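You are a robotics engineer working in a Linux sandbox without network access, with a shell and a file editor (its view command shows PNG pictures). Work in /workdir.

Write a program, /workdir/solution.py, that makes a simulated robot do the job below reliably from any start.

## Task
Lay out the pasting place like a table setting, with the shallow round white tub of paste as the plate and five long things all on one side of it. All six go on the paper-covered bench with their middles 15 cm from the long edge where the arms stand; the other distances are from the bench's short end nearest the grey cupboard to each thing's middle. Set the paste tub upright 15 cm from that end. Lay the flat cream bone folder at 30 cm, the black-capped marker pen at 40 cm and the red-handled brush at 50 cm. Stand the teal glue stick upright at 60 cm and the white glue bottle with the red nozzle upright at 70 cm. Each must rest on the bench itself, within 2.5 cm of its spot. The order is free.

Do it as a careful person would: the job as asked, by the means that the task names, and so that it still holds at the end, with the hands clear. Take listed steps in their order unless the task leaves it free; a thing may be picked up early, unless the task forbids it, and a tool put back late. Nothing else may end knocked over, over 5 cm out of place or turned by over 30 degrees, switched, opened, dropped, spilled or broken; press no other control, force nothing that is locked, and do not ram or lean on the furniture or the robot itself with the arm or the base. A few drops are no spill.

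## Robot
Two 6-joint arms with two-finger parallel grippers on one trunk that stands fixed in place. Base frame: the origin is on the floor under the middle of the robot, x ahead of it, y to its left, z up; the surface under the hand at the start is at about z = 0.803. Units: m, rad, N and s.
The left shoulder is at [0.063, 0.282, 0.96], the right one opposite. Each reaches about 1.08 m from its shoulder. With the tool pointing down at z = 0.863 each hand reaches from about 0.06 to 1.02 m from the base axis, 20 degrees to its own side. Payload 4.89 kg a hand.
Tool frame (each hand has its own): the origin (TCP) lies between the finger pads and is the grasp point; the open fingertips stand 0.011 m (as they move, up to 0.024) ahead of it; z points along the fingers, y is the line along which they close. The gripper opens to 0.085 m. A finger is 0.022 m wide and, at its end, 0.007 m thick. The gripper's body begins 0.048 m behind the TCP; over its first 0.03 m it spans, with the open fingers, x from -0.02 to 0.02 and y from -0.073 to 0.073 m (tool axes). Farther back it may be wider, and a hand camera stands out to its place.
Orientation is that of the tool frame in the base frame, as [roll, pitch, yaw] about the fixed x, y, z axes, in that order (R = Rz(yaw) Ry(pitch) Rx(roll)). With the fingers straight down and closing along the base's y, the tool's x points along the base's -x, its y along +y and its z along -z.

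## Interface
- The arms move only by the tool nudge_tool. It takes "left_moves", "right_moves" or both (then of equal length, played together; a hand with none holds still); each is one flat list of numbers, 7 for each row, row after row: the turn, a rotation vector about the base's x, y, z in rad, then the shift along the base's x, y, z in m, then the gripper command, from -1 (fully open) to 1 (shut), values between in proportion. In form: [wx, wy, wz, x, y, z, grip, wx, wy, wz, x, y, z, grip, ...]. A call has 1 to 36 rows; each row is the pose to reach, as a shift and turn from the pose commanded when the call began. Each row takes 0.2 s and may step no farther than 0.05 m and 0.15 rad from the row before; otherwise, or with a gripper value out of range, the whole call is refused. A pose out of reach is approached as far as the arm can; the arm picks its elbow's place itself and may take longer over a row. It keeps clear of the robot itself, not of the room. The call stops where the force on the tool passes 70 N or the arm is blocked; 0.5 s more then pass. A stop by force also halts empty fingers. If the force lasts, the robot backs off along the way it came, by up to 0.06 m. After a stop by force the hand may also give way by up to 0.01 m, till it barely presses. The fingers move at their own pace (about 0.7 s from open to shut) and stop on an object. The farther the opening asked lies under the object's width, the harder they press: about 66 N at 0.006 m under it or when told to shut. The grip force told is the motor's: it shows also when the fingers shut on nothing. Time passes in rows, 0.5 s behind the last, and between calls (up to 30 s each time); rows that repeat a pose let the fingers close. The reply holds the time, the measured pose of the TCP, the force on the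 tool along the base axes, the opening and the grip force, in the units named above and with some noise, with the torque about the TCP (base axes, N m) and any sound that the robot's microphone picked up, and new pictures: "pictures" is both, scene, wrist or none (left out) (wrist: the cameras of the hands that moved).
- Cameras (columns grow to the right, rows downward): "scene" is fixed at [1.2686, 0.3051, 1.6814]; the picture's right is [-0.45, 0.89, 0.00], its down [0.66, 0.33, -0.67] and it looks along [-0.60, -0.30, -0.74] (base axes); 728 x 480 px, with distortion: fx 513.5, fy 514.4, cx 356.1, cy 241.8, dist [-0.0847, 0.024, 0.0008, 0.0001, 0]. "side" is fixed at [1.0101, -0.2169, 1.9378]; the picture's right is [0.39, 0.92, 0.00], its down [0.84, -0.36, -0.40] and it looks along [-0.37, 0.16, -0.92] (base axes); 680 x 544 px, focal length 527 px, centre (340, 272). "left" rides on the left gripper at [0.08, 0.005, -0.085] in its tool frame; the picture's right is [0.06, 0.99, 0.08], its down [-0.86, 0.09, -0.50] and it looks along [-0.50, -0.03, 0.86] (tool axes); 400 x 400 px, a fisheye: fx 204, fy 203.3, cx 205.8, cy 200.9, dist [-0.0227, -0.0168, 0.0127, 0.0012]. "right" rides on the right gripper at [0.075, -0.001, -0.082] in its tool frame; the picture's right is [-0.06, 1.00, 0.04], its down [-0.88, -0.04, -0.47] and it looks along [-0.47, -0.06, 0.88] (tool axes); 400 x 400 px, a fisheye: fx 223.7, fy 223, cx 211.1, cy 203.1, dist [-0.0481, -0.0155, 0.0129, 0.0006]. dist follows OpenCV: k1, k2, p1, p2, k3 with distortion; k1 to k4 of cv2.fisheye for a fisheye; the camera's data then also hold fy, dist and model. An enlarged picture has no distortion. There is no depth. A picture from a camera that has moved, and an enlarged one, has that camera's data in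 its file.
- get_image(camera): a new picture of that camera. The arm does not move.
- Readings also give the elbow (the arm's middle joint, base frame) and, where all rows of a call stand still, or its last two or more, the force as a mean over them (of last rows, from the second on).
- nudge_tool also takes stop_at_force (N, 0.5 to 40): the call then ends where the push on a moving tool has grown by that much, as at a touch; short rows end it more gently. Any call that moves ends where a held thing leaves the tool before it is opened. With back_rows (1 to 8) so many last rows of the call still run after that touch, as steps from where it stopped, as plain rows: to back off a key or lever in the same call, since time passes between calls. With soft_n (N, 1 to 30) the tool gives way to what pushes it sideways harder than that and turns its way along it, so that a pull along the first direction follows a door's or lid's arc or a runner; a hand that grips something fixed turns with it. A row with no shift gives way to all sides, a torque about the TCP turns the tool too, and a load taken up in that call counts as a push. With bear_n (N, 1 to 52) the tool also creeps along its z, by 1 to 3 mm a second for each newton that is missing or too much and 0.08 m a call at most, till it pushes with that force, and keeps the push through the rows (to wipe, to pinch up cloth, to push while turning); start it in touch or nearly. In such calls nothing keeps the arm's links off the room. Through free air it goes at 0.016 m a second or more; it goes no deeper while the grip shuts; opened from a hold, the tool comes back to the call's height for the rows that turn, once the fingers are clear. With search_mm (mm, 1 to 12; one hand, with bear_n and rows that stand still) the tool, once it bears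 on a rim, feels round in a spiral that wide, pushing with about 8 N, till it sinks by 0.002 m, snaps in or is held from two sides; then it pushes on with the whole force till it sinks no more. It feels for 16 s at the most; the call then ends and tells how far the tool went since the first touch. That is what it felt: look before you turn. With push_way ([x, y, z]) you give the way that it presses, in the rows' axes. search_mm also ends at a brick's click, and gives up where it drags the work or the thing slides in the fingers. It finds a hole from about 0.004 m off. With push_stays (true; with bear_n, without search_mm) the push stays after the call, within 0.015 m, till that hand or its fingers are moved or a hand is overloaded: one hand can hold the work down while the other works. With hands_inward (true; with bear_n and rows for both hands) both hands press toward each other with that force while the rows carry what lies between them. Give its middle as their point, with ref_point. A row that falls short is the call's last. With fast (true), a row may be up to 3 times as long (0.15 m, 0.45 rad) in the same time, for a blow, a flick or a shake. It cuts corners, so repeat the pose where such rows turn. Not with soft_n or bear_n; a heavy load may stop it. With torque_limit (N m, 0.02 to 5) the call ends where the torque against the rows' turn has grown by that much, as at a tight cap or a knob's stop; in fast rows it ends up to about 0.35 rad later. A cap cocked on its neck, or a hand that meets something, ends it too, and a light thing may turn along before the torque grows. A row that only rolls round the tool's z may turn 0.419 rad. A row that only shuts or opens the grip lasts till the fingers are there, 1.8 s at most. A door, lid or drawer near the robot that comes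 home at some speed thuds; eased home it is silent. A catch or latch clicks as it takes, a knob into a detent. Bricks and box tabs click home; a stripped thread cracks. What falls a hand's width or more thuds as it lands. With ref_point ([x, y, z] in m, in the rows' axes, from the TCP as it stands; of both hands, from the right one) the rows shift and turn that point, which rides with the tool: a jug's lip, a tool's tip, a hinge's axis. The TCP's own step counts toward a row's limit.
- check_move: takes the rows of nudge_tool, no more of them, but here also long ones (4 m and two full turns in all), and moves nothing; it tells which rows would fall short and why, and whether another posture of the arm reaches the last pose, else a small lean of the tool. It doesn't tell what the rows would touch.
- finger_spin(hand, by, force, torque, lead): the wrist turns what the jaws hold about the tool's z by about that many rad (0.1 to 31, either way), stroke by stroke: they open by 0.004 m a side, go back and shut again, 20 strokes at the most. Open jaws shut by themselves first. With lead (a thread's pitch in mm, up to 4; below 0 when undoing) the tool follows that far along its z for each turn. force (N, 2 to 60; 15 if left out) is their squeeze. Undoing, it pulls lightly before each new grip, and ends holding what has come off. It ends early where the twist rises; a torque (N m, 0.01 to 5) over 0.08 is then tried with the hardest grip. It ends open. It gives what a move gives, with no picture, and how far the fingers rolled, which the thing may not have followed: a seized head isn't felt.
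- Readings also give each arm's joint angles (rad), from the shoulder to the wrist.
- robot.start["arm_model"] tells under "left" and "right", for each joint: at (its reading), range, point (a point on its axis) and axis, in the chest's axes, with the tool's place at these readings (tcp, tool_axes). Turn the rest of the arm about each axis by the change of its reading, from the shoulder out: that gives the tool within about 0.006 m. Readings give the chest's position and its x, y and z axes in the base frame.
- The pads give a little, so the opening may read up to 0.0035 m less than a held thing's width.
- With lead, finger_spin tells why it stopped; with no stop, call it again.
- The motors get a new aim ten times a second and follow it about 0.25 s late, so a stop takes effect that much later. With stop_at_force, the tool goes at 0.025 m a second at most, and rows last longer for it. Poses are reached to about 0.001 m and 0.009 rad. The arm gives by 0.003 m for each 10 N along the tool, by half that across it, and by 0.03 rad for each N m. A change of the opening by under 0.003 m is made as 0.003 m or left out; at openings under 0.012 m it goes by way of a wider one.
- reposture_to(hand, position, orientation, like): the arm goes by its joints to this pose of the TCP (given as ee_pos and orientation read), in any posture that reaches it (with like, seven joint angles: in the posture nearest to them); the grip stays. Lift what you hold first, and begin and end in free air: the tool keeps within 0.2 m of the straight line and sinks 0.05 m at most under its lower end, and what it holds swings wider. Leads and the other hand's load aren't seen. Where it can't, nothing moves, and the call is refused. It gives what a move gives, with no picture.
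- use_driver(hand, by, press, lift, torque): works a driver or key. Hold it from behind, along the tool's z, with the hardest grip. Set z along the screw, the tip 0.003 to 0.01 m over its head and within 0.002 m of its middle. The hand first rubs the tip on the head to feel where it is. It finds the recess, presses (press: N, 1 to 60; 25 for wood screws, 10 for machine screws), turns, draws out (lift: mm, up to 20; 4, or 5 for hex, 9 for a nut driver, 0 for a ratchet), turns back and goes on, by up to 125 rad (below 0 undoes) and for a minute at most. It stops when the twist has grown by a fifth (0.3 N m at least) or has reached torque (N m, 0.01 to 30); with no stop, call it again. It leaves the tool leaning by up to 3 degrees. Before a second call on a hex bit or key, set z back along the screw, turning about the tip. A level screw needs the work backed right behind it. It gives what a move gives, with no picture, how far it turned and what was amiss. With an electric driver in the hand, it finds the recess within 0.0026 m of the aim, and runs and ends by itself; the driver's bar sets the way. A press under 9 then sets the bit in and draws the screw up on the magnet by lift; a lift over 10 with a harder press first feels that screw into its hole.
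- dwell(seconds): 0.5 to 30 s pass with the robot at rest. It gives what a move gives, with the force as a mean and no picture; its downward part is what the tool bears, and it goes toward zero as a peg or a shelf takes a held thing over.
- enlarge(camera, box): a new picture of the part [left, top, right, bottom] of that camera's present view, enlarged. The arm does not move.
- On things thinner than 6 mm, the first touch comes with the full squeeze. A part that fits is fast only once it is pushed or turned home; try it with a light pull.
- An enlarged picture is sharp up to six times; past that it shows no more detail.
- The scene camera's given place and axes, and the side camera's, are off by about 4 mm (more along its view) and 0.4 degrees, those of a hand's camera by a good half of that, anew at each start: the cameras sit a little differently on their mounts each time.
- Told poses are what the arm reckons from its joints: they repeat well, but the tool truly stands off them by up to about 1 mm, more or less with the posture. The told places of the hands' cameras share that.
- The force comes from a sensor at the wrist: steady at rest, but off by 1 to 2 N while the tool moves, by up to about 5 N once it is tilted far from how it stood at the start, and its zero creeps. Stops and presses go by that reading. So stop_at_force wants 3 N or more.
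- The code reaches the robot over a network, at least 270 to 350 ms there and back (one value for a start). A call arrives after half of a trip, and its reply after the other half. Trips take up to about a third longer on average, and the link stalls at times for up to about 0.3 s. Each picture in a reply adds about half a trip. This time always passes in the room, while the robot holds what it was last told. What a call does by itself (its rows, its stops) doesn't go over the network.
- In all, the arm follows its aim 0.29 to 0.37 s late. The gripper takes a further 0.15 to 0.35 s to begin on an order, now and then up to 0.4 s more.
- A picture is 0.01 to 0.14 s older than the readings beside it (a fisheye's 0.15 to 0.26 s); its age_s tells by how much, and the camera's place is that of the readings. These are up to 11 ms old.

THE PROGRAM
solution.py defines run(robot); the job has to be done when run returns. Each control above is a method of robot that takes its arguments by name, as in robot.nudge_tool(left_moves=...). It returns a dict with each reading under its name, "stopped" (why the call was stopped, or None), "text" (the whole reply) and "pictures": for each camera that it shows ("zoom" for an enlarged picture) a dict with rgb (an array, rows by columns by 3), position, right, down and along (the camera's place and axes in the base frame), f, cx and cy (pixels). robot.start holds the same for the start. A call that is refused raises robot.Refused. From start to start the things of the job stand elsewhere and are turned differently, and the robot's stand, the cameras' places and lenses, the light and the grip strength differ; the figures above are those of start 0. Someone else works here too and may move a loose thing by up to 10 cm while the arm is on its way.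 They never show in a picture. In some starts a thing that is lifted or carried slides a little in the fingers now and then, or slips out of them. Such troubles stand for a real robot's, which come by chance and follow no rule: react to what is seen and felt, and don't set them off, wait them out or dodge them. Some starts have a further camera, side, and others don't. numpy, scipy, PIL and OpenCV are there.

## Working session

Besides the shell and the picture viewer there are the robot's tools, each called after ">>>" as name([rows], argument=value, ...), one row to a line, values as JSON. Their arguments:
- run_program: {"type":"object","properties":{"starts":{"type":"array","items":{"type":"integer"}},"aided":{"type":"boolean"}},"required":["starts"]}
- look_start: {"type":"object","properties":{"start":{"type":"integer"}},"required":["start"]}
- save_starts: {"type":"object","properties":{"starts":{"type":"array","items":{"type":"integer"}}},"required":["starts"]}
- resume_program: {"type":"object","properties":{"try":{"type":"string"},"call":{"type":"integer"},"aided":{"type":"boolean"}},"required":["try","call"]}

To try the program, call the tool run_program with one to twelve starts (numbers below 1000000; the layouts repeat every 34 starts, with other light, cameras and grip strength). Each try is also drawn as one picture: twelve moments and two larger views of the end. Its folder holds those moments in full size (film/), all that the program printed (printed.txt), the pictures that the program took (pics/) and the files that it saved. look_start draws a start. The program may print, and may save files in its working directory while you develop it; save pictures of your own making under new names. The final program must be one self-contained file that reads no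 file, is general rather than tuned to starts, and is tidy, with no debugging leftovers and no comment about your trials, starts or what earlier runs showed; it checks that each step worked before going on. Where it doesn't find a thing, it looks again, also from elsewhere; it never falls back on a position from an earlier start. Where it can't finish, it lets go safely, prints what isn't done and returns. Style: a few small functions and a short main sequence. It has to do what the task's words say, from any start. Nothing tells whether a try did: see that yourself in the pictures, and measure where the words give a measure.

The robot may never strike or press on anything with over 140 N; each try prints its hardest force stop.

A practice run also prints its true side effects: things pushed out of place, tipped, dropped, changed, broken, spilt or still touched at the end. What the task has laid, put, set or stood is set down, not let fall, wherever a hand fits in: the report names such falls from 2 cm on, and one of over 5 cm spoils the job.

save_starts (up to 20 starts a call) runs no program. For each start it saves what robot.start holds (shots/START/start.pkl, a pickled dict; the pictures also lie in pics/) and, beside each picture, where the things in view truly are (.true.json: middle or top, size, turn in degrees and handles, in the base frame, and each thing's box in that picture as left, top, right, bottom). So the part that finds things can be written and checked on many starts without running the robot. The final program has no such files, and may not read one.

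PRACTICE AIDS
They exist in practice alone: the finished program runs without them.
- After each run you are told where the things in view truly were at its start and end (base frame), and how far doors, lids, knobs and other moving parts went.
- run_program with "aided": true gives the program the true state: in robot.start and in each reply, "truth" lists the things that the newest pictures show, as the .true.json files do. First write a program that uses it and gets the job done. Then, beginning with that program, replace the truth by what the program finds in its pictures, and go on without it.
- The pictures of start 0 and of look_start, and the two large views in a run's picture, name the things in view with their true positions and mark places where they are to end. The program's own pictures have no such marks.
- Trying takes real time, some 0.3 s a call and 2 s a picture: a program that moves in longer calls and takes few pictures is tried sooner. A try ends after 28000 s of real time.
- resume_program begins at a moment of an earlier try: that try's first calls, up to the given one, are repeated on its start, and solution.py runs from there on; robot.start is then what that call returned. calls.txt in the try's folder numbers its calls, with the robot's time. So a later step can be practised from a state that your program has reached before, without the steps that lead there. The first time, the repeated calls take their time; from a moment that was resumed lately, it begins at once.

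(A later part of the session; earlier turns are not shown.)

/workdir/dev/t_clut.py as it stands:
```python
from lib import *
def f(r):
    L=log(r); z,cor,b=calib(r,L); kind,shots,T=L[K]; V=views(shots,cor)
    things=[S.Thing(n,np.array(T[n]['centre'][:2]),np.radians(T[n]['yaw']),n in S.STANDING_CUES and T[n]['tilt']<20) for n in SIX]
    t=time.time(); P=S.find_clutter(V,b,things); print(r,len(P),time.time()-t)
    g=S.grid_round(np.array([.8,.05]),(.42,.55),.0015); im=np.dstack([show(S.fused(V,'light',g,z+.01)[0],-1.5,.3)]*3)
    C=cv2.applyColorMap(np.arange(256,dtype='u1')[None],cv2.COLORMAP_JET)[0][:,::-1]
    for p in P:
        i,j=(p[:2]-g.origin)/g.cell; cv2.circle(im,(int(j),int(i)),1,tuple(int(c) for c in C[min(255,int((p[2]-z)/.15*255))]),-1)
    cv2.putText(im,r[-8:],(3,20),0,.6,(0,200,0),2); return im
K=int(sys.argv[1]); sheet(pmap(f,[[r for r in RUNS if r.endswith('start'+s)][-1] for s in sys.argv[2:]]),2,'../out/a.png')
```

>>> run_program(starts=[248,228,229,230,231,232,233,234,235,236,237,206])

```text
start 248: the program ran to its end; ended at 470 s after 215 calls; force stops 0; side effects: none; picture: runs/013_start248/film.png
truly, at the start (base frame, m): paste tub middle [0.682, 0.288, 0.827], turned -6.0 degrees; bare bench strip top [0.49, -0.141, 0.806], turned 83.0 degrees; bone folder middle [0.669, 0.044, 0.809], turned 164.0 degrees; marker pen middle [0.812, -0.074, 0.815], turned 67.0 degrees; paste brush middle [0.765, 0.128, 0.815], turned -171.0 degrees; glue stick middle [0.613, -0.216, 0.855], turned 147.0 degrees; glue bottle middle [0.401, -0.259, 0.894], turned -90.0 degrees; tape roll middle [0.745, -0.31, 0.879], turned to 0.0 degrees (shut 0.0, open 360.0); tape dispenser middle [0.776, -0.315, 0.854], turned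 -9.0 degrees; tape strip end middle [0.825, -0.322, 0.889], turned -9.0 degrees; masking tape roll middle [0.949, 0.351, 0.851], turned 112.0 degrees; blank wall middle [0.695, -0.403, 0.807], turned to 0.0 degrees (shut 0.0, open 90.0); masking tape roll middle [0.948, 0.349, 0.821], turned 82.0 degrees; tape strip middle [0.855, -0.327, 0.889], turned -9.0 degrees; blank wall middle [0.666, -0.493, 0.807], turned to 0.0 degrees (shut 0.0, open 90.0); greyboard blank middle [0.725, -0.462, 0.807], turned 117.0 degrees
truly, at the end (base frame, m): paste tub middle [0.567, 0.323, 0.827], turned -17.0 degrees; bare bench strip top [0.49, -0.141, 0.806], turned 83.0 degrees; bone folder middle [0.552, 0.173, 0.809], turned 173.0 degrees; marker pen middle [0.539, 0.072, 0.815], turned -7.0 degrees; paste brush middle [0.526, -0.026, 0.815], turned 173.0 degrees; glue stick middle [0.516, -0.125, 0.855], turned 156.0 degrees; glue bottle middle [0.505, -0.225, 0.894], turned -81.0 degrees
truly, parts that move: tape roll turns from 0 (shut) to 360 (open) degrees: 0 at the start, 0 to 0 on the way, 0 at the end; blank wall turns from 0 (shut) to 90 (open) degrees: 0 at the start, 0 to 0 on the way, 0 at the end; blank wall turns from 0 (shut) to 90 (open) degrees: 0 at the start, 0 to 0 on the way, 0 at the end; blank wall turns from 0 (shut) to 90 (open) degrees: 0 at the start, 0 to 0 on the way, 0 at the end; blank wall turns from 0 (shut) to 90 (open) degrees: 0 at the start, 0 to 0 on the way, 0 at the end; blank wall turns from 0 (shut) to 90 (open) degrees: 0 at the start, 0 to 0 on the way, 0 at the end
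real 588 s ['All six things are in place.']

start 228: the program ran to its end; ended at 323 s after 146 calls; force stops 0; side effects: none; picture: runs/013_start228/film.png
truly, at the start (base frame, m): paste tub middle [0.788, 0.367, 0.817], turned 69.0 degrees; bare bench strip top [0.552, -0.155, 0.797], turned 84.0 degrees; bone folder middle [0.774, 0.1, 0.8], turned 176.0 degrees; marker pen middle [0.758, 0.003, 0.806], turned 82.0 degrees; paste brush middle [0.891, 0.227, 0.805], turned 177.0 degrees; glue stick middle [0.771, -0.184, 0.845], turned -125.0 degrees; glue bottle middle [0.445, -0.284, 0.884], turned -132.0 degrees; tape roll middle [0.807, -0.324, 0.869], turned to 0.0 degrees (shut 0.0, open 360.0); tape dispenser middle [0.839, -0.328, 0.844], turned -8.0 degrees; blank wall middle [0.771, -0.43, 0.798], turned to 0.0 degrees (shut 0.0, open 90.0); blank wall middle [0.706, -0.497, 0.798], turned to 0.0 degrees (shut 0.0, open 90.0); tape strip end middle [0.887, -0.336, 0.88], turned -8.0 degrees; greyboard blank middle [0.772, -0.496, 0.798], turned 91.0 degrees; tape strip middle [0.917, -0.34, 0.88], turned -8.0 degrees; blank wall middle [0.838, -0.495, 0.798], turned to 0.0 degrees (shut 0.0, open 90.0); blank wall middle [0.773, -0.562, 0.798], turned to 0.0 degrees (shut 0.0, open 90.0)
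truly, at the end (base frame, m): paste tub middle [0.629, 0.311, 0.817], turned 60.0 degrees; bare bench strip top [0.552, -0.155, 0.797], turned 84.0 degrees; bone folder middle [0.612, 0.161, 0.8], turned 173.0 degrees; marker pen middle [0.597, 0.063, 0.806], turned 174.0 degrees; paste brush middle [0.588, -0.037, 0.805], turned 173.0 degrees; glue stick middle [0.578, -0.138, 0.845], turned -131.0 degrees; glue bottle middle [0.568, -0.238, 0.884], turned -123.0 degrees
truly, parts that move: tape roll turns from 0 (shut) to 360 (open) degrees: 0 at the start, 0 to 0 on the way, 0 at the end; blank wall turns from 0 (shut) to 90 (open) degrees: 0 at the start, 0 to 0 on the way, 0 at the end; blank wall turns from 0 (shut) to 90 (open) degrees: 0 at the start, 0 to 0 on the way, 0 at the end; blank wall turns from 0 (shut) to 90 (open) degrees: 0 at the start, 0 to 0 on the way, 0 at the end; blank wall turns from 0 (shut) to 90 (open) degrees: 0 at the start, 0 to 0 on the way, 0 at the end; blank wall turns from 0 (shut) to 90 (open) degrees: 0 at the start, 0 to 0 on the way, 0 at the end; kitchen scale tare button slides from 0 (shut) to 2 (open) mm: -0 at the start, -0 to -0 on the way, -0 at the end
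real 432 s ['All six things are in place.']

start 229: the program ran to its end; ended at 418 s after 183 calls; force stops 0; side effects: none; picture: runs/013_start229/film.png
truly, at the start (base frame, m): paste tub middle [0.737, 0.31, 0.821], turned -110.0 degrees; bare bench strip top [0.487, -0.127, 0.801], turned 92.0 degrees; bone folder middle [0.78, 0.111, 0.804], turned 176.0 degrees; marker pen middle [0.629, -0.037, 0.81], turned 96.0 degrees; paste brush middle [0.698, 0.18, 0.809], turned 164.0 degrees; glue stick middle [0.779, -0.149, 0.849], turned 14.0 degrees; glue bottle middle [0.456, -0.223, 0.888], turned 113.0 degrees; masking tape roll middle [0.853, 0.407, 0.846], turned 150.0 degrees; tape roll middle [0.764, -0.259, 0.873], turned to 0.0 degrees (shut 0.0, open 360.0); masking tape roll middle [0.854, 0.405, 0.816], turned 120.0 degrees; tape dispenser middle [0.796, -0.259, 0.848], turned 0.0 degrees; blank wall middle [0.638, -0.383, 0.802], turned to 0.0 degrees (shut 0.0, open 90.0); tape strip end middle [0.845, -0.259, 0.883], turned 0.0 degrees; tape strip middle [0.875, -0.259, 0.884], turned 0.0 degrees; blank wall middle [0.731, -0.374, 0.802], turned to 0.0 degrees (shut 0.0, open 90.0); greyboard blank middle [0.689, -0.425, 0.802], turned 141.0 degrees
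truly, at the end (base frame, m): paste tub middle [0.499, 0.345, 0.821], turned -108.0 degrees; bare bench strip top [0.487, -0.127, 0.801], turned 92.0 degrees; bone folder middle [0.502, 0.194, 0.804], turned -179.0 degrees; marker pen middle [0.502, 0.096, 0.81], turned -179.0 degrees; paste brush middle [0.508, -0.006, 0.809], turned -179.0 degrees; glue stick middle [0.51, -0.106, 0.849], turned 16.0 degrees; glue bottle middle [0.512, -0.205, 0.888], turned 114.0 degrees
truly, parts that move: tape roll turns from 0 (shut) to 360 (open) degrees: 0 at the start, 0 to 0 on the way, 0 at the end; blank wall turns from 0 (shut) to 90 (open) degrees: 0 at the start, 0 to 0 on the way, 0 at the end; blank wall turns from 0 (shut) to 90 (open) degrees: 0 at the start, 0 to 0 on the way, 0 at the end; blank wall turns from 0 (shut) to 90 (open) degrees: 0 at the start, 0 to 0 on the way, 0 at the end; blank wall turns from 0 (shut) to 90 (open) degrees: 0 at the start, 0 to 0 on the way, 0 at the end; blank wall turns from 0 (shut) to 90 (open) degrees: 0 at the start, 0 to 0 on the way, 0 at the end
real 536 s ['All six things are in place.']

start 230: the program ran to its end; ended at 464 s after 216 calls; force stops 0; side effects: none; picture: runs/013_start230/film.png
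truly, at the start (base frame, m): paste tub middle [0.615, 0.53, 0.829], turned -32.0 degrees; bare bench strip top [0.579, -0.026, 0.808], turned 96.0 degrees; bone folder middle [0.803, 0.183, 0.811], turned -160.0 degrees; marker pen middle [0.681, 0.07, 0.818], turned 91.0 degrees; paste brush middle [0.805, 0.257, 0.817], turned 174.0 degrees; glue stick middle [0.735, 0.021, 0.857], turned -85.0 degrees; glue bottle middle [0.581, -0.238, 0.896], turned 101.0 degrees; tape roll middle [0.866, -0.134, 0.881], turned to 0.0 degrees (shut 0.0, open 360.0); blank wall middle [0.795, -0.256, 0.809], turned to 0.0 degrees (shut 0.0, open 90.0); blank wall middle [0.737, -0.329, 0.809], turned to 0.0 degrees (shut 0.0, open 90.0); tape dispenser middle [0.898, -0.131, 0.856], turned 4.0 degrees; greyboard blank middle [0.803, -0.322, 0.809], turned 97.0 degrees; tape strip end middle [0.947, -0.127, 0.891], turned 4.0 degrees; masking tape roll middle [0.901, 0.439, 0.853], turned 154.0 degrees; masking tape roll middle [0.902, 0.437, 0.823], turned 124.0 degrees; tape strip middle [0.977, -0.125, 0.891], turned 4.0 degrees
truly, at the end (base frame, m): paste tub middle [0.552, 0.445, 0.829], turned -41.0 degrees; bare bench strip top [0.579, -0.026, 0.808], turned 96.0 degrees; bone folder middle [0.569, 0.295, 0.811], turned -174.0 degrees; marker pen middle [0.58, 0.195, 0.818], turned 6.0 degrees; paste brush middle [0.589, 0.096, 0.817], turned -173.0 degrees; glue stick middle [0.602, -0.003, 0.857], turned -94.0 degrees; glue bottle middle [0.613, -0.103, 0.896], turned 107.0 degrees
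truly, parts that move: tape roll turns from 0 (shut) to 360 (open) degrees: 0 at the start, 0 to 0 on the way, 0 at the end; blank wall turns from 0 (shut) to 90 (open) degrees: 0 at the start, 0 to 0 on the way, 0 at the end; blank wall turns from 0 (shut) to 90 (open) degrees: 0 at the start, 0 to 0 on the way, 0 at the end; blank wall turns from 0 (shut) to 90 (open) degrees: 0 at the start, 0 to 0 on the way, 0 at the end; blank wall turns from 0 (shut) to 90 (open) degrees: 0 at the start, 0 to 0 on the way, 0 at the end; blank wall turns from 0 (shut) to 90 (open) degrees: 0 at the start, 0 to 0 on the way, 0 at the end
real 581 s ['All six things are in place.']

start 231: the program ran to its end; ended at 413 s after 192 calls; force stops 0; side effects: none; picture: runs/013_start231/film.png
truly, at the start (base frame, m): paste tub middle [0.514, 0.412, 0.817], turned -10.0 degrees; bare bench strip top [0.466, -0.149, 0.797], turned 85.0 degrees; bone folder middle [0.731, 0.045, 0.799], turned -178.0 degrees; marker pen middle [0.587, -0.06, 0.806], turned 75.0 degrees; paste brush middle [0.767, 0.1, 0.805], turned -179.0 degrees; glue stick middle [0.547, -0.213, 0.845], turned -59.0 degrees; glue bottle middle [0.503, -0.338, 0.884], turned 2.0 degrees; tape roll middle [0.725, -0.313, 0.869], turned to 0.0 degrees (shut 0.0, open 360.0); tape strip end middle [0.805, -0.323, 0.879], turned -7.0 degrees; tape dispenser middle [0.757, -0.317, 0.844], turned -7.0 degrees; blank wall middle [0.639, -0.44, 0.797], turned to 0.0 degrees (shut 0.0, open 90.0); tape strip middle [0.835, -0.327, 0.879], turned -7.0 degrees; blank wall middle [0.558, -0.487, 0.797], turned to 0.0 degrees (shut 0.0, open 90.0); masking tape roll middle [0.86, 0.283, 0.841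], turned 144.0 degrees; greyboard blank middle [0.621, -0.504, 0.797], turned 75.0 degrees
truly, at the end (base frame, m): paste tub middle [0.535, 0.317, 0.817], turned -18.0 degrees; bare bench strip top [0.466, -0.149, 0.797], turned 85.0 degrees; bone folder middle [0.52, 0.167, 0.799], turned 174.0 degrees; marker pen middle [0.512, 0.066, 0.806], turned -5.0 degrees; paste brush middle [0.501, -0.031, 0.805], turned 174.0 degrees; glue stick middle [0.492, -0.132, 0.845], turned -49.0 degrees; glue bottle middle [0.483, -0.232, 0.884], turned 12.0 degrees; blank wall middle [0.558, -0.487, 0.797], turned to 0.0 degrees (shut 0.0, open 90.0); blank wall middle [0.604, -0.568, 0.797], turned to 0.0 degrees (shut 0.0, open 90.0)
truly, parts that move: tape roll turns from 0 (shut) to 360 (open) degrees: 0 at the start, 0 to 0 on the way, 0 at the end; blank wall turns from 0 (shut) to 90 (open) degrees: 0 at the start, 0 to 0 on the way, 0 at the end; blank wall turns from 0 (shut) to 90 (open) degrees: 0 at the start, 0 to 0 on the way, 0 at the end; blank wall turns from 0 (shut) to 90 (open) degrees: 0 at the start, 0 to 0 on the way, 0 at the end; blank wall turns from 0 (shut) to 90 (open) degrees: 0 at the start, 0 to 0 on the way, 0 at the end; blank wall turns from 0 (shut) to 90 (open) degrees: 0 at the start, 0 to 0 on the way, 0 at the end; kitchen scale tare button slides from 0 (shut) to 2 (open) mm: -0 at the start, -0 to -0 on the way, -0 at the end
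real 513 s ['All six things are in place.']

start 232: the program ran to its end; ended at 389 s after 183 calls; force stops 0; side effects: none; picture: runs/013_start232/film.png
truly, at the start (base frame, m): paste tub middle [0.709, 0.427, 0.826], turned -141.0 degrees; bare bench strip top [0.519, -0.028, 0.806], turned 93.0 degrees; bone folder middle [0.648, 0.19, 0.809], turned -177.0 degrees; marker pen middle [0.744, 0.012, 0.815], turned 83.0 degrees; paste brush middle [0.774, 0.274, 0.814], turned -175.0 degrees; glue stick middle [0.696, -0.03, 0.854], turned -61.0 degrees; glue bottle middle [0.469, -0.335, 0.893], turned -161.0 degrees; tape roll middle [0.798, -0.154, 0.878], turned to 0.0 degrees (shut 0.0, open 360.0); blank wall middle [0.705, -0.282, 0.807], turned to 0.0 degrees (shut 0.0, open 90.0); tape dispenser middle [0.83, -0.154, 0.853], turned 1.0 degrees; tape strip end middle [0.879, -0.154, 0.888], turned 1.0 degrees; tape strip middle [0.909, -0.153, 0.889], turned 1.0 degrees; greyboard blank middle [0.742, -0.337, 0.807], turned 124.0 degrees; blank wall middle [0.688, -0.374, 0.807], turned to 0.0 degrees (shut 0.0, open 90.0); blank wall middle [0.797, -0.3, 0.807], turned to 0.0 degrees (shut 0.0, open 90.0)
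truly, at the end (base frame, m): paste tub middle [0.523, 0.444, 0.826], turned -140.0 degrees; bare bench strip top [0.519, -0.028, 0.806], turned 93.0 degrees; bone folder middle [0.53, 0.293, 0.809], turned -177.0 degrees; marker pen middle [0.534, 0.192, 0.815], turned 3.0 degrees; paste brush middle [0.536, 0.093, 0.814], turned -178.0 degrees; glue stick middle [0.542, -0.007, 0.854], turned -59.0 degrees; glue bottle middle [0.547, -0.107, 0.893], turned -144.0 degrees
truly, parts that move: tape roll turns from 0 (shut) to 360 (open) degrees: 0 at the start, 0 to 0 on the way, 0 at the end; blank wall turns from 0 (shut) to 90 (open) degrees: 0 at the start, 0 to 0 on the way, 0 at the end; blank wall turns from 0 (shut) to 90 (open) degrees: 0 at the start, 0 to 0 on the way, 0 at the end; blank wall turns from 0 (shut) to 90 (open) degrees: 0 at the start, 0 to 0 on the way, 0 at the end; blank wall turns from 0 (shut) to 90 (open) degrees: 0 at the start, 0 to 0 on the way, 0 at the end; blank wall turns from 0 (shut) to 90 (open) degrees: 0 at the start, 0 to 0 on the way, 0 at the end
real 501 s ['All six things are in place.']

start 233: the program ran to its end; ended at 501 s after 212 calls; force stops 0; side effects: none; picture: runs/013_start233/film.png
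truly, at the start (base frame, m): paste tub middle [0.46, 0.44, 0.822], turned -106.0 degrees; bare bench strip top [0.491, -0.071, 0.802], turned 93.0 degrees; bone folder middle [0.877, 0.119, 0.805], turned 178.0 degrees; marker pen middle [0.849, 0.0, 0.811], turned 109.0 degrees; paste brush middle [0.732, 0.238, 0.81], turned -163.0 degrees; glue stick middle [0.55, -0.237, 0.851], turned -137.0 degrees; glue bottle middle [0.49, -0.532, 0.89], turned -125.0 degrees; tape roll middle [0.772, -0.194, 0.874], turned to 0.0 degrees (shut 0.0, open 360.0); masking tape roll middle [0.827, 0.47, 0.847], turned 119.0 degrees; masking tape roll middle [0.827, 0.468, 0.817], turned 89.0 degrees; tape strip end middle [0.853, -0.192, 0.885], turned 1.0 degrees; tape dispenser middle [0.804, -0.193, 0.849], turned 1.0 degrees; tape strip middle [0.883, -0.191, 0.885], turned 1.0 degrees
truly, at the end (base frame, m): paste tub middle [0.49, 0.399, 0.822], turned -102.0 degrees; bare bench strip top [0.491, -0.071, 0.802], turned 93.0 degrees; bone folder middle [0.498, 0.25, 0.805], turned -177.0 degrees; marker pen middle [0.497, 0.15, 0.811], turned -177.0 degrees; paste brush middle [0.507, 0.05, 0.81], turned -177.0 degrees; glue stick middle [0.514, -0.049, 0.851], turned -134.0 degrees; glue bottle middle [0.52, -0.157, 0.89], turned -29.0 degrees
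truly, parts that move: tape roll turns from 0 (shut) to 360 (open) degrees: 0 at the start, 0 to 0 on the way, 0 at the end; kitchen scale tare button slides from 0 (shut) to 2 (open) mm: -0 at the start, -0 to -0 on the way, -0 at the end; blank wall turns from 0 (shut) to 90 (open) degrees: 0 at the start, 0 to 0 on the way, 0 at the end; blank wall turns from 0 (shut) to 90 (open) degrees: 0 at the start, 0 to 0 on the way, 0 at the end; blank wall turns from 0 (shut) to 90 (open) degrees: 0 at the start, 0 to 0 on the way, 0 at the end; blank wall turns from 0 (shut) to 90 (open) degrees: 0 at the start, 0 to 0 on the way, 0 at the end; blank wall turns from 0 (shut) to 90 (open) degrees: 0 at the start, 0 to 0 on the way, 0 at the end
real 630 s ['All six things are in place.']

start 234: the program ran to its end; ended at 407 s after 181 calls; force stops 0; side effects: none; picture: runs/013_start234/film.png
truly, at the start (base frame, m): paste tub middle [0.716, 0.452, 0.813], turned -53.0 degrees; bare bench strip top [0.507, -0.099, 0.793], turned 86.0 degrees; bone folder middle [0.846, 0.009, 0.796], turned 175.0 degrees; marker pen middle [0.769, -0.093, 0.802], turned 106.0 degrees; paste brush middle [0.806, 0.163, 0.801], turned 169.0 degrees; glue stick middle [0.578, -0.186, 0.841], turned -110.0 degrees; glue bottle middle [0.415, -0.384, 0.88], turned -55.0 degrees; tape roll middle [0.771, -0.254, 0.865], turned to 0.0 degrees (shut 0.0, open 360.0); tape strip end middle [0.852, -0.262, 0.875], turned -6.0 degrees; tape dispenser middle [0.803, -0.257, 0.84], turned -6.0 degrees; blank wall middle [0.729, -0.367, 0.794], turned to 0.0 degrees (shut 0.0, open 90.0); tape strip middle [0.881, -0.265, 0.876], turned -6.0 degrees; greyboard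 blank middle [0.774, -0.415, 0.794], turned 44.0 degrees; blank wall middle [0.822, -0.369, 0.794], turned to 0.0 degrees (shut 0.0, open 90.0); blank wall middle [0.726, -0.46, 0.794], turned to 0.0 degrees (shut 0.0, open 90.0); blank wall middle [0.82, -0.463, 0.794], turned to 0.0 degrees (shut 0.0, open 90.0)
truly, at the end (base frame, m): paste tub middle [0.561, 0.37, 0.813], turned -56.0 degrees; bare bench strip top [0.507, -0.099, 0.793], turned 86.0 degrees; bone folder middle [0.551, 0.22, 0.796], turned 177.0 degrees; marker pen middle [0.545, 0.121, 0.802], turned 177.0 degrees; paste brush middle [0.538, 0.02, 0.801], turned 176.0 degrees; glue stick middle [0.533, -0.08, 0.841], turned -98.0 degrees; glue bottle middle [0.529, -0.18, 0.88], turned -44.0 degrees
truly, parts that move: tape roll turns from 0 (shut) to 360 (open) degrees: 0 at the start, 0 to 0 on the way, 0 at the end; blank wall turns from 0 (shut) to 90 (open) degrees: 0 at the start, 0 to 0 on the way, 0 at the end; blank wall turns from 0 (shut) to 90 (open) degrees: 0 at the start, 0 to 0 on the way, 0 at the end; blank wall turns from 0 (shut) to 90 (open) degrees: 0 at the start, 0 to 0 on the way, 0 at the end; blank wall turns from 0 (shut) to 90 (open) degrees: 0 at the start, 0 to 0 on the way, 0 at the end; blank wall turns from 0 (shut) to 90 (open) degrees: 0 at the start, 0 to 0 on the way, 0 at the end
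real 510 s ['All six things are in place.']

start 235: the program ran to its end; ended at 421 s after 183 calls; force stops 0; side effects: none; picture: runs/013_start235/film.png
truly, at the start (base frame, m): paste tub middle [0.623, 0.19, 0.817], turned -12.0 degrees; bare bench strip top [0.487, -0.086, 0.797], turned 89.0 degrees; bone folder middle [0.776, 0.097, 0.8], turned -172.0 degrees; marker pen middle [0.985, 0.076, 0.806], turned 81.0 degrees; paste brush middle [0.869, 0.211, 0.805], turned -173.0 degrees; glue stick middle [0.658, -0.101, 0.845], turned 90.0 degrees; glue bottle middle [0.562, -0.335, 0.884], turned 176.0 degrees; tape roll middle [0.757, -0.231, 0.869], turned to 0.0 degrees (shut 0.0, open 360.0); masking tape roll middle [0.952, 0.411, 0.842], turned 117.0 degrees; masking tape roll middle [0.952, 0.408, 0.812], turned 87.0 degrees; tape dispenser middle [0.789, -0.233, 0.844], turned -3.0 degrees; tape strip end middle [0.838, -0.235, 0.88], turned -3.0 degrees; tape strip middle [0.868, -0.237, 0.88], turned -3.0 degrees; blank wall middle [0.665, -0.408, 0.798], turned to 0.0 degrees (shut 0.0, open 90.0)
truly, at the end (base frame, m): paste tub middle [0.525, 0.384, 0.817], turned -13.0 degrees; bare bench strip top [0.487, -0.086, 0.797], turned 89.0 degrees; bone folder middle [0.519, 0.232, 0.8], turned 179.0 degrees; marker pen middle [0.517, 0.132, 0.806], turned -1.0 degrees; paste brush middle [0.514, 0.034, 0.805], turned 179.0 degrees; glue stick middle [0.514, -0.066, 0.845], turned 89.0 degrees; glue bottle middle [0.511, -0.165, 0.884], turned -171.0 degrees
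truly, parts that move: tape roll turns from 0 (shut) to 360 (open) degrees: 0 at the start, 0 to 0 on the way, 0 at the end; blank wall turns from 0 (shut) to 90 (open) degrees: 0 at the start, 0 to 0 on the way, 0 at the end; blank wall turns from 0 (shut) to 90 (open) degrees: 0 at the start, 0 to 0 on the way, 0 at the end; blank wall turns from 0 (shut) to 90 (open) degrees: 0 at the start, 0 to 0 on the way, 0 at the end; blank wall turns from 0 (shut) to 90 (open) degrees: 0 at the start, 0 to 0 on the way, 0 at the end; blank wall turns from 0 (shut) to 90 (open) degrees: 0 at the start, 0 to 0 on the way, 0 at the end
real 554 s ['All six things are in place.']

start 236: the program ran to its end; ended at 445 s after 198 calls; force stops 0; side effects: none; picture: runs/013_start236/film.png
truly, at the start (base frame, m): paste tub middle [0.54, 0.074, 0.826], turned 91.0 degrees; bare bench strip top [0.507, -0.146, 0.806], turned 86.0 degrees; bone folder middle [0.871, -0.057, 0.809], turned 177.0 degrees; marker pen middle [0.679, -0.152, 0.815], turned 97.0 degrees; paste brush middle [0.792, 0.045, 0.814], turned 176.0 degrees; glue stick middle [0.577, -0.379, 0.854], turned -166.0 degrees; glue bottle middle [0.496, -0.451, 0.893], turned 9.0 degrees; tape roll middle [0.77, -0.302, 0.878], turned to 0.0 degrees (shut 0.0, open 360.0); tape dispenser middle [0.802, -0.305, 0.853], turned -6.0 degrees; tape strip end middle [0.851, -0.31, 0.888], turned -6.0 degrees; tape strip middle [0.881, -0.313, 0.889], turned -6.0 degrees; blank wall middle [0.722, -0.477, 0.806], turned to 0.0 degrees (shut 0.0, open 90.0); blank wall middle [0.643, -0.527, 0.806], turned to 0.0 degrees (shut 0.0, open 90.0); greyboard blank middle [0.708, -0.542, 0.806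], turned 77.0 degrees; blank wall middle [0.772, -0.557, 0.806], turned to 0.0 degrees (shut 0.0, open 90.0); blank wall middle [0.693, -0.606, 0.806], turned to 0.0 degrees (shut 0.0, open 90.0)
truly, at the end (base frame, m): paste tub middle [0.561, 0.323, 0.826], turned 89.0 degrees; bare bench strip top [0.507, -0.146, 0.806], turned 86.0 degrees; bone folder middle [0.552, 0.173, 0.809], turned 177.0 degrees; marker pen middle [0.543, 0.075, 0.815], turned 177.0 degrees; paste brush middle [0.537, -0.027, 0.814], turned 176.0 degrees; glue stick middle [0.532, -0.127, 0.854], turned -155.0 degrees; glue bottle middle [0.526, -0.227, 0.893], turned 27.0 degrees
truly, parts that move: tape roll turns from 0 (shut) to 360 (open) degrees: 0 at the start, 0 to 0 on the way, 0 at the end; blank wall turns from 0 (shut) to 90 (open) degrees: 0 at the start, 0 to 0 on the way, 0 at the end; blank wall turns from 0 (shut) to 90 (open) degrees: 0 at the start, 0 to 0 on the way, 0 at the end; blank wall turns from 0 (shut) to 90 (open) degrees: 0 at the start, 0 to 0 on the way, 0 at the end; blank wall turns from 0 (shut) to 90 (open) degrees: 0 at the start, 0 to 0 on the way, 0 at the end; blank wall turns from 0 (shut) to 90 (open) degrees: 0 at the start, 0 to 0 on the way, 0 at the end
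real 559 s ['All six things are in place.']

start 237: the program ran to its end; ended at 323 s after 145 calls; force stops 0; side effects: none; picture: runs/013_start237/film.png
truly, at the start (base frame, m): paste tub middle [0.544, 0.138, 0.814], turned -141.0 degrees; bare bench strip top [0.486, -0.1, 0.793], turned 86.0 degrees; bone folder middle [0.715, 0.086, 0.796], turned -171.0 degrees; marker pen middle [0.761, -0.046, 0.802], turned 102.0 degrees; paste brush middle [0.794, 0.214, 0.802], turned -172.0 degrees; glue stick middle [0.815, -0.112, 0.842], turned -112.0 degrees; glue bottle middle [0.557, -0.239, 0.881], turned 12.0 degrees; tape roll middle [0.75, -0.255, 0.866], turned to 0.0 degrees (shut 0.0, open 360.0); tape dispenser middle [0.781, -0.259, 0.841], turned -6.0 degrees; tape strip end middle [0.83, -0.263, 0.876], turned -6.0 degrees; tape strip middle [0.86, -0.266, 0.876], turned -6.0 degrees; masking tape roll middle [0.875, 0.381, 0.838], turned 116.0 degrees; masking tape roll middle [0.875, 0.379, 0.808], turned 86.0 degrees; blank wall middle [0.753, -0.435, 0.794], turned to 0.0 degrees (shut 0.0, open 90.0); blank wall middle [0.673, -0.483, 0.794], turned to 0.0 degrees (shut 0.0, open 90.0); greyboard blank middle [0.737, -0.499, 0.794], turned 76.0 degrees
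truly, at the end (base frame, m): paste tub middle [0.54, 0.37, 0.814], turned -132.0 degrees; bare bench strip top [0.486, -0.1, 0.793], turned 86.0 degrees; bone folder middle [0.529, 0.219, 0.796], turned 176.0 degrees; marker pen middle [0.521, 0.12, 0.802], turned 176.0 degrees; paste brush middle [0.515, 0.019, 0.802], turned 176.0 degrees; glue stick middle [0.51, -0.083, 0.842], turned -102.0 degrees; glue bottle middle [0.505, -0.179, 0.881], turned 23.0 degrees
truly, parts that move: tape roll turns from 0 (shut) to 360 (open) degrees: 0 at the start, 0 to 0 on the way, 0 at the end; blank wall turns from 0 (shut) to 90 (open) degrees: 0 at the start, 0 to 0 on the way, 0 at the end; blank wall turns from 0 (shut) to 90 (open) degrees: 0 at the start, 0 to 0 on the way, 0 at the end; blank wall turns from 0 (shut) to 90 (open) degrees: 0 at the start, 0 to 0 on the way, 0 at the end; blank wall turns from 0 (shut) to 90 (open) degrees: 0 at the start, 0 to 0 on the way, 0 at the end; blank wall turns from 0 (shut) to 90 (open) degrees: 0 at the start, 0 to 0 on the way, 0 at the end; kitchen scale tare button slides from 0 (shut) to 2 (open) mm: -0 at the start, -0 to -0 on the way, -0 at the end
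real 428 s ['All six things are in place.']

start 206: the program ran to its end; ended at 425 s after 199 calls; force stops 0; side effects: none; picture: runs/013_start206/film.png
truly, at the start (base frame, m): paste tub middle [0.615, 0.186, 0.811], turned 134.0 degrees; bare bench strip top [0.513, -0.135, 0.791], turned 91.0 degrees; bone folder middle [0.812, -0.008, 0.794], turned -172.0 degrees; marker pen middle [0.679, -0.052, 0.8], turned 86.0 degrees; paste brush middle [0.769, 0.068, 0.799], turned 165.0 degrees; glue stick middle [0.606, -0.155, 0.839], turned -147.0 degrees; glue bottle middle [0.432, -0.322, 0.878], turned -101.0 degrees; tape roll middle [0.789, -0.267, 0.863], turned to 0.0 degrees (shut 0.0, open 360.0); masking tape roll middle [0.823, 0.374, 0.836], turned 147.0 degrees; masking tape roll middle [0.824, 0.372, 0.806], turned 117.0 degrees; tape dispenser middle [0.821, -0.268, 0.838], turned -1.0 degrees; tape strip end middle [0.87, -0.268, 0.873], turned -1.0 degrees
truly, at the end (base frame, m): paste tub middle [0.527, 0.336, 0.811], turned 133.0 degrees; bare bench strip top [0.513, -0.135, 0.791], turned 91.0 degrees; bone folder middle [0.531, 0.185, 0.794], turned -179.0 degrees; marker pen middle [0.533, 0.085, 0.8], turned 1.0 degrees; paste brush middle [0.532, -0.015, 0.799], turned -179.0 degrees; glue stick middle [0.537, -0.114, 0.839], turned -152.0 degrees; glue bottle middle [0.54, -0.214, 0.878], turned -100.0 degrees
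truly, parts that move: tape roll turns from 0 (shut) to 360 (open) degrees: 0 at the start, 0 to 0 on the way, 0 at the end; blank wall turns from 0 (shut) to 90 (open) degrees: 0 at the start, 0 to 0 on the way, 0 at the end; blank wall turns from 0 (shut) to 90 (open) degrees: 0 at the start, 0 to 0 on the way, 0 at the end; blank wall turns from 0 (shut) to 90 (open) degrees: 0 at the start, 0 to 0 on the way, 0 at the end; blank wall turns from 0 (shut) to 90 (open) degrees: 0 at the start, 0 to 0 on the way, 0 at the end; blank wall turns from 0 (shut) to 90 (open) degrees: 0 at the start, 0 to 0 on the way, 0 at the end
real 527 s ['All six things are in place.']
```

```bash
cd /workdir; grep -H "Looking" runs/013_*/trace.txt | cut -c10-200; grep -ho "lift 0\.[0-9]*" runs/013_*/trace.txt | sort | uniq -c;  grep -H "lift 0\.0[4-9]\|lift 0\.[12]" runs/013_*/trace.txt | cut -c10-140; grep -H "set dz.* w 0.000" runs/01[23]_*/trace.txt | cut -c6-140; echo; grep -A40 -m1 "goto glue bottle" runs/013_start233/trace.txt | cut -c1-260
```

```text
start206/trace.txt:Looking again: the bone folder slipped out of the fingers.
start229/trace.txt:Looking again: the paste tub slipped out of the fingers.
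start230/trace.txt:Looking again: the bone folder slipped out of the fingers.
start230/trace.txt:Looking again: the bone folder has moved.
start231/trace.txt:Looking again: the marker pen is not seen where it should be.
start232/trace.txt:Looking again: the bone folder slipped out of the fingers.
start233/trace.txt:Looking again: the glue bottle is not seen where it should be.
start234/trace.txt:Looking again: the bone folder has moved.
start235/trace.txt:Looking again: the paste tub has moved.
start236/trace.txt:Looking again: the paste tub slipped out of the fingers.
start248/trace.txt:  lift 0.015 legs 1 cpu 0.0 Looking again: the fingers did not take the paste tub.
start248/trace.txt:Looking again: the glue bottle slipped out of the fingers.
     73 lift 0.015
      9 lift 0.035
      1 lift 0.069
start233/trace.txt:  lift 0.069 legs 2 cpu 0.6 pick dz 0.0007 w 0.0607 set dz 0.0058 w 0.0607
012_start205/trace.txt:  lift 0.015 legs 1 cpu 0.1 pick dz -0.0008 w 0.0245 set dz 0.0149 w 0.0000
012_start214/trace.txt:  lift 0.015 legs 1 cpu 0.0 pick dz -0.0001 w 0.0038 set dz 0.0147 w 0.0000

goto glue bottle right cost 1.90 grip (0, 0, 0.141) open 0.058 [ 0.486 -0.531  0.958 -0.524 -0.35   0.   ] [ 0.68   0.308  0.958  0.582 -0.35   0.   ] cpu 0.7
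    glue bottle | tub 0.62(0.490,0.397) | folder 0.70(0.496,0.247) | pen 0.66(0.498,0.153) | brush 0.76(0.508,0.051) | stick 0.84(0.514,-0.050) | bottle 0.81(0.490,-0.533) cpu 0.8 call 115
PLAN glue bottle right cost 1.10 grip (0, 0, 0.141) open 0.058 [ 0.486 -0.53   0.958 -0.524 -0.35   0.   ] [ 0.68   0.308  0.958  0.582 -0.35   0.   ] cpu 0.6
    near glue bottle | tub 0.61(0.490,0.397) | folder 0.72(0.497,0.247) | pen 0.65(0.498,0.154) | brush 0.76(0.508,0.050) | stick 0.84(0.513,-0.050) | bottle 0.81(0.489,-0.533) cpu 0.8 call 119
  lift 0.015 legs 4 cpu 1.3 pick dz 0.0003 w 0.0297 set dz 0.0108 w 0.0145
    glue bottle | tub 0.70(0.490,0.397) | folder 0.71(0.498,0.248) | pen 0.66(0.498,0.154) | brush 0.23(0.537,0.053) | stick_LYING 0.16(0.509,0.022) | bottle_LYING 0.79(0.657,0.301) cpu 0.8 call 129
Looking again: the glue bottle is not seen where it should be.
    survey | tub 0.75(0.491,0.397) | folder 0.82(0.498,0.249) | pen 0.80(0.498,0.149) | brush 0.80(0.508,0.050) | stick 0.83(0.514,-0.049) | bottle_LYING 0.80(0.657,0.302) | tub 0.75(0.491,0.397) | folder 0.81(0.498,0.249) | pen 0.79(0.499,0.149) | brush 0.79(
goto glue bottle left cost 2.61 grip (-0.005, 0, 0.027) open 0.085 [ 0.659  0.303  0.834  0.332 -0.6    0.   ] [ 0.523 -0.145  0.888  1.105  0.971  0.   ] cpu 0.4
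    glue bottle | tub 0.78(0.490,0.399) | folder 0.53(0.499,0.249) | pen 0.30(0.565,0.117) | brush 0.16(0.510,0.050) | stick 0.84(0.514,-0.050) | bottle_LYING 0.80(0.652,0.301) cpu 0.7 call 176
PLAN glue bottle left cost 1.80 grip (-0.005, 0, 0.027) open 0.085 [ 0.654  0.302  0.834  0.349 -0.6    0.   ] [ 0.523 -0.145  0.888  1.105  0.971  0.   ] cpu 0.2
    glue bottle | tub 0.74(0.491,0.398) | folder 0.37(0.498,0.249) | pen 0.22(0.576,0.118) | brush 0.19(0.539,0.051) | stick 0.84(0.514,-0.050) | bottle_LYING 0.69(0.656,0.295) cpu 0.7 call 180
  lift 0.069 legs 2 cpu 0.6 pick dz 0.0007 w 0.0607 set dz 0.0058 w 0.0607
    glue bottle | tub 0.67(0.491,0.397) | folder 0.70(0.497,0.248) | pen 0.62(0.495,0.147) | brush 0.51(0.508,0.050) | stick_LYING 0.42(0.479,-0.077) | bottle 0.76(0.520,-0.156) cpu 0.7 call 189
    survey | tub 0.75(0.491,0.398) | folder 0.82(0.498,0.249) | pen 0.80(0.499,0.149) | brush 0.80(0.509,0.050) | stick 0.83(0.514,-0.049) | bottle 0.86(0.520,-0.158) cpu 8.5 call 212
All six things are in place.
```

```bash
cd /workdir; export OPENBLAS_NUM_THREADS=1; grep -v "^    near\|^goto" runs/013_start233/trace.txt | cut -c1-200 | head -28; echo; grep -v "^goto" runs/013_start248/trace.txt | cut -c1-200 | grep -B3 -A3 "Looking"; sed -n 120,130p runs/013_start233/calls.txt | cut -c1-250; cd dev; python t_clut.py 0 233 248 230 236
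```

```text
cameras ['scene', 'side']
    survey | tub 0.75(0.461,0.439) | folder 0.75(0.878,0.116) | pen 0.75(0.848,-0.001) | brush 0.79(0.735,0.239) | stick 0.84(0.551,-0.239) | bottle 0.85(0.491,-0.533) cpu 13.5 call 24
    paste tub | tub 0.71(0.459,0.438) | folder 0.67(0.877,0.115) | pen 0.73(0.850,-0.008) | brush 0.74(0.735,0.239) | stick 0.83(0.550,-0.238) | bottle 0.76(0.490,-0.534) cpu 0.8 call 27
PLAN paste tub left cost 0.58 grip (0, -0.0535, 0.036) open 0.023 [0.474 0.384 0.856 0.262 0.    0.15 ] [0.507 0.346 0.856 0.32  0.    0.15 ] cpu 2.1
  lift 0.015 legs 1 cpu 0.0 pick dz 0.0004 w 0.0053 set dz 0.0005 w 0.0053
    paste tub | tub 0.71(0.491,0.398) | folder 0.67(0.877,0.116) | pen 0.72(0.850,-0.008) | brush 0.75(0.735,0.238) | stick 0.83(0.550,-0.238) | bottle 0.75(0.490,-0.534) cpu 0.8 call 39
    bone folder | tub 0.61(0.490,0.397) | folder 0.81(0.877,0.117) | pen 0.75(0.850,-0.007) | brush 0.64(0.734,0.237) | stick_LYING 0.11(0.437,-0.383) | bottle 0.75(0.491,-0.533) cpu 0.8 call 42
PLAN bone folder left cost 0.91 grip (0, 0, 0.003) open 0.051 [ 0.877  0.117  0.828 -0.035  0.     0.   ] [0.498 0.25  0.828 0.058 0.    0.   ] cpu 1.6
  lift 0.035 legs 2 cpu 1.2 pick dz -0.0012 w 0.0211 set dz -0.0010 w 0.0211
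    bone folder | tub 0.65(0.490,0.398) | folder 0.83(0.498,0.249) | pen 0.72(0.850,-0.008) | brush 0.65(0.734,0.239) | stick 0.83(0.550,-0.238) | bottle 0.75(0.490,-0.534) cpu 0.8 call 58
    glue stick | tub 0.62(0.490,0.397) | folder 0.70(0.497,0.248) | pen 0.73(0.850,-0.008) | brush 0.77(0.735,0.238) | stick 0.84(0.551,-0.238) | bottle_LYING 0.18(0.445,-0.389) cpu 0.8 call 62
PLAN glue stick right cost 0.60 grip (0, 0, 0.07) open 0.054 [ 0.551 -0.238  0.881  0.     0.     0.   ] [ 0.515 -0.05   0.881  0.058  0.     0.   ] cpu 1.6
  lift 0.015 legs 1 cpu 0.1 pick dz -0.0005 w 0.0248 set dz -0.0005 w 0.0248
    glue stick | tub 0.62(0.490,0.397) | folder 0.70(0.497,0.247) | pen 0.73(0.851,-0.008) | brush 0.76(0.736,0.239) | stick 0.84(0.515,-0.049) | bottle 0.75(0.491,-0.533) cpu 0.8 call 74
    marker pen | tub 0.61(0.490,0.398) | folder 0.70(0.497,0.247) | pen 0.75(0.849,-0.007) | brush 0.66(0.734,0.239) | stick_LYING 0.16(0.417,0.059) | bottle 0.76(0.491,-0.533) cpu 0.8 call 79
PLAN marker pen left cost 1.46 grip (0, 0, 0.009) open 0.047 [ 0.848 -0.004  0.83  -1.257 -0.2    0.   ] [ 0.5    0.15   0.83   0.058 -0.2    0.   ] cpu 0.4
  lift 0.015 legs 2 cpu 0.2 pick dz -0.0014 w 0.0168 set dz -0.0015 w 0.0168
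    marker pen | tub 0.66(0.490,0.398) | folder 0.77(0.498,0.249) | pen 0.71(0.503,0.149) | brush 0.72(0.735,0.238) | stick 0.84(0.514,-0.049) | bottle 0.75(0.490,-0.534) cpu 0.8 call 93
    paste brush | tub 0.63(0.490,0.397) | folder 0.70(0.497,0.248) | pen 0.32(0.499,0.157) | brush 0.83(0.735,0.239) | stick_LYING 0.11(0.613,0.073) | bottle 0.75(0.490,-0.534) cpu 0.8 call 96
PLAN paste brush left cost 2.58 grip (-0.033, 0, 0.008) open 0.052 [0.766 0.248 0.828 0.297 0.    0.   ] [0.542 0.052 0.828 0.058 0.    0.   ] cpu 0.0
  lift 0.035 legs 2 cpu 0.6 pick dz -0.0011 w 0.0241 set dz 0.0008 w 0.0238
    paste brush | tub 0.75(0.491,0.398) | folder 0.72(0.497,0.247) | pen 0.76(0.500,0.149) | brush 0.82(0.509,0.049) | stick 0.84(0.514,-0.050) | bottle 0.75(0.490,-0.534) cpu 0.8 call 111
    glue bottle | tub 0.62(0.490,0.397) | folder 0.70(0.496,0.247) | pen 0.66(0.498,0.153) | brush 0.76(0.508,0.051) | stick 0.84(0.514,-0.050) | bottle 0.81(0.490,-0.533) cpu 0.8 call 115
PLAN glue bottle right cost 1.10 grip (0, 0, 0.141) open 0.058 [ 0.486 -0.53   0.958 -0.524 -0.35   0.   ] [ 0.68   0.308  0.958  0.582 -0.35   0.   ] cpu 0.6
  lift 0.015 legs 4 cpu 1.3 pick dz 0.0003 w 0.0297 set dz 0.0108 w 0.0145
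    glue bottle | tub 0.70(0.490,0.397) | folder 0.71(0.498,0.248) | pen 0.66(0.498,0.154) | brush 0.23(0.537,0.053) | stick_LYING 0.16(0.509,0.022) | bottle_LYING 0.79(0.657,0.301) cpu 0.8 call 129
Looking again: the glue bottle is not seen where it should be.
    survey | tub 0.75(0.491,0.397) | folder 0.82(0.498,0.249) | pen 0.80(0.498,0.149) | brush 0.80(0.508,0.050) | stick 0.83(0.514,-0.049) | bottle_LYING 0.80(0.657,0.302) | tub 0.75(0.491,0.397) | fo

    paste tub | tub 0.75(0.680,0.287) | folder 0.73(0.669,0.043) | pen 0.71(0.809,-0.075) | brush 0.74(0.769,0.129) | stick 0.84(0.613,-0.215) | bottle 0.80(0.400,-0.259) cpu 0.8 call 27
PLAN paste tub left cost 0.67 grip (0, 0.0535, 0.036) open 0.023 [ 0.665  0.341  0.861  0.262  0.    -0.15 ] [ 0.56   0.378  0.861  0.148  0.    -0.15 ] cpu 0.8
    near paste tub | tub 0.37(0.784,0.187) | folder 0.73(0.669,0.043) | pen 0.70(0.809,-0.074) | brush 0.74(0.768,0.129) | stick 0.84(0.613,-0.216) | bottle 0.80(0.400,-0.258) cpu 0.8 call 31
  lift 0.015 legs 1 cpu 0.0 Looking again: the fingers did not take the paste tub.
    survey | tub 0.69(0.779,0.276) | folder 0.82(0.669,0.044) | pen 0.78(0.810,-0.074) | brush 0.78(0.768,0.128) | stick 0.83(0.614,-0.216) | bottle 0.83(0.401,-0.259) cpu 10.6 call 58
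    paste tub | tub 0.75(0.779,0.277) | folder 0.56(0.687,0.037) | pen 0.70(0.809,-0.075) | brush 0.74(0.767,0.129) | stick 0.84(0.613,-0.215) | bottle 0.80(0.400,-0.259) cpu 0.8 call 61
PLAN paste tub left cost 0.77 grip (0, 0.0535, 0.036) open 0.023 [ 0.764  0.331  0.861  0.262  0.    -0.15 ] [ 0.56   0.378  0.861  0.148  0.    -0.15 ] cpu 1.2
--
PLAN glue bottle right cost 0.40 grip (0, 0, 0.141) open 0.058 [ 0.401 -0.259  0.963  0.     0.     0.   ] [ 0.505 -0.224  0.963  0.148  0.     0.   ] cpu 0.0
    near glue bottle | tub 0.63(0.566,0.322) | folder 0.76(0.552,0.172) | pen 0.78(0.539,0.074) | brush 0.74(0.528,-0.026) | stick 0.83(0.516,-0.125) | bottle 0.78(0.401,-0.258) cpu 0.7 call 147
  lift 0.015 legs 1 cpu 0.0 pick dz -0.0001 w 0.0297 STOP 149 stopped in row 5 (right hand): the held thing left the tool; the commanded pose is now the measured one
Looking again: the glue bottle slipped out of the fingers.
    survey | tub 0.73(0.566,0.322) | folder 0.79(0.552,0.172) | pen 0.81(0.539,0.074) | brush 0.78(0.528,-0.026) | stick 0.82(0.516,-0.124) | bottle 0.84(0.405,-0.255) cpu 8.8 call 176
    glue bottle | tub 0.65(0.565,0.321) | folder 0.76(0.552,0.172) | pen 0.78(0.540,0.074) | brush 0.77(0.529,-0.026) | stick 0.85(0.516,-0.125) | bottle 0.85(0.405,-0.255) cpu 0.7 call 179
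PLAN glue bottle right cost 0.46 grip (0, 0, 0.141) open 0.058 [ 0.405 -0.255  0.963 -0.262  0.     0.   ] [ 0.505 -0.224  0.963 -0.114  0.     0.   ] cpu 0.0
120 288.1 s nudge_tool
121 292.3 s nudge_tool
122 296.6 s nudge_tool
123 300.7 s nudge_tool
124 302.2 s nudge_tool
125 304.3 s nudge_tool
126 306.4 s nudge_tool
127 308.2 s nudge_tool
128 308.5 s enlarge
129 309.2 s enlarge
130 313.7 s nudge_tool
/workdir/runs/013_start248 30455 0.7498860359191895
/workdir/runs/013_start230 29452 0.7252547740936279
/workdir/runs/013_start233 46664 0.7340075969696045
/workdir/runs/013_start236 23261 0.6986336708068848
```

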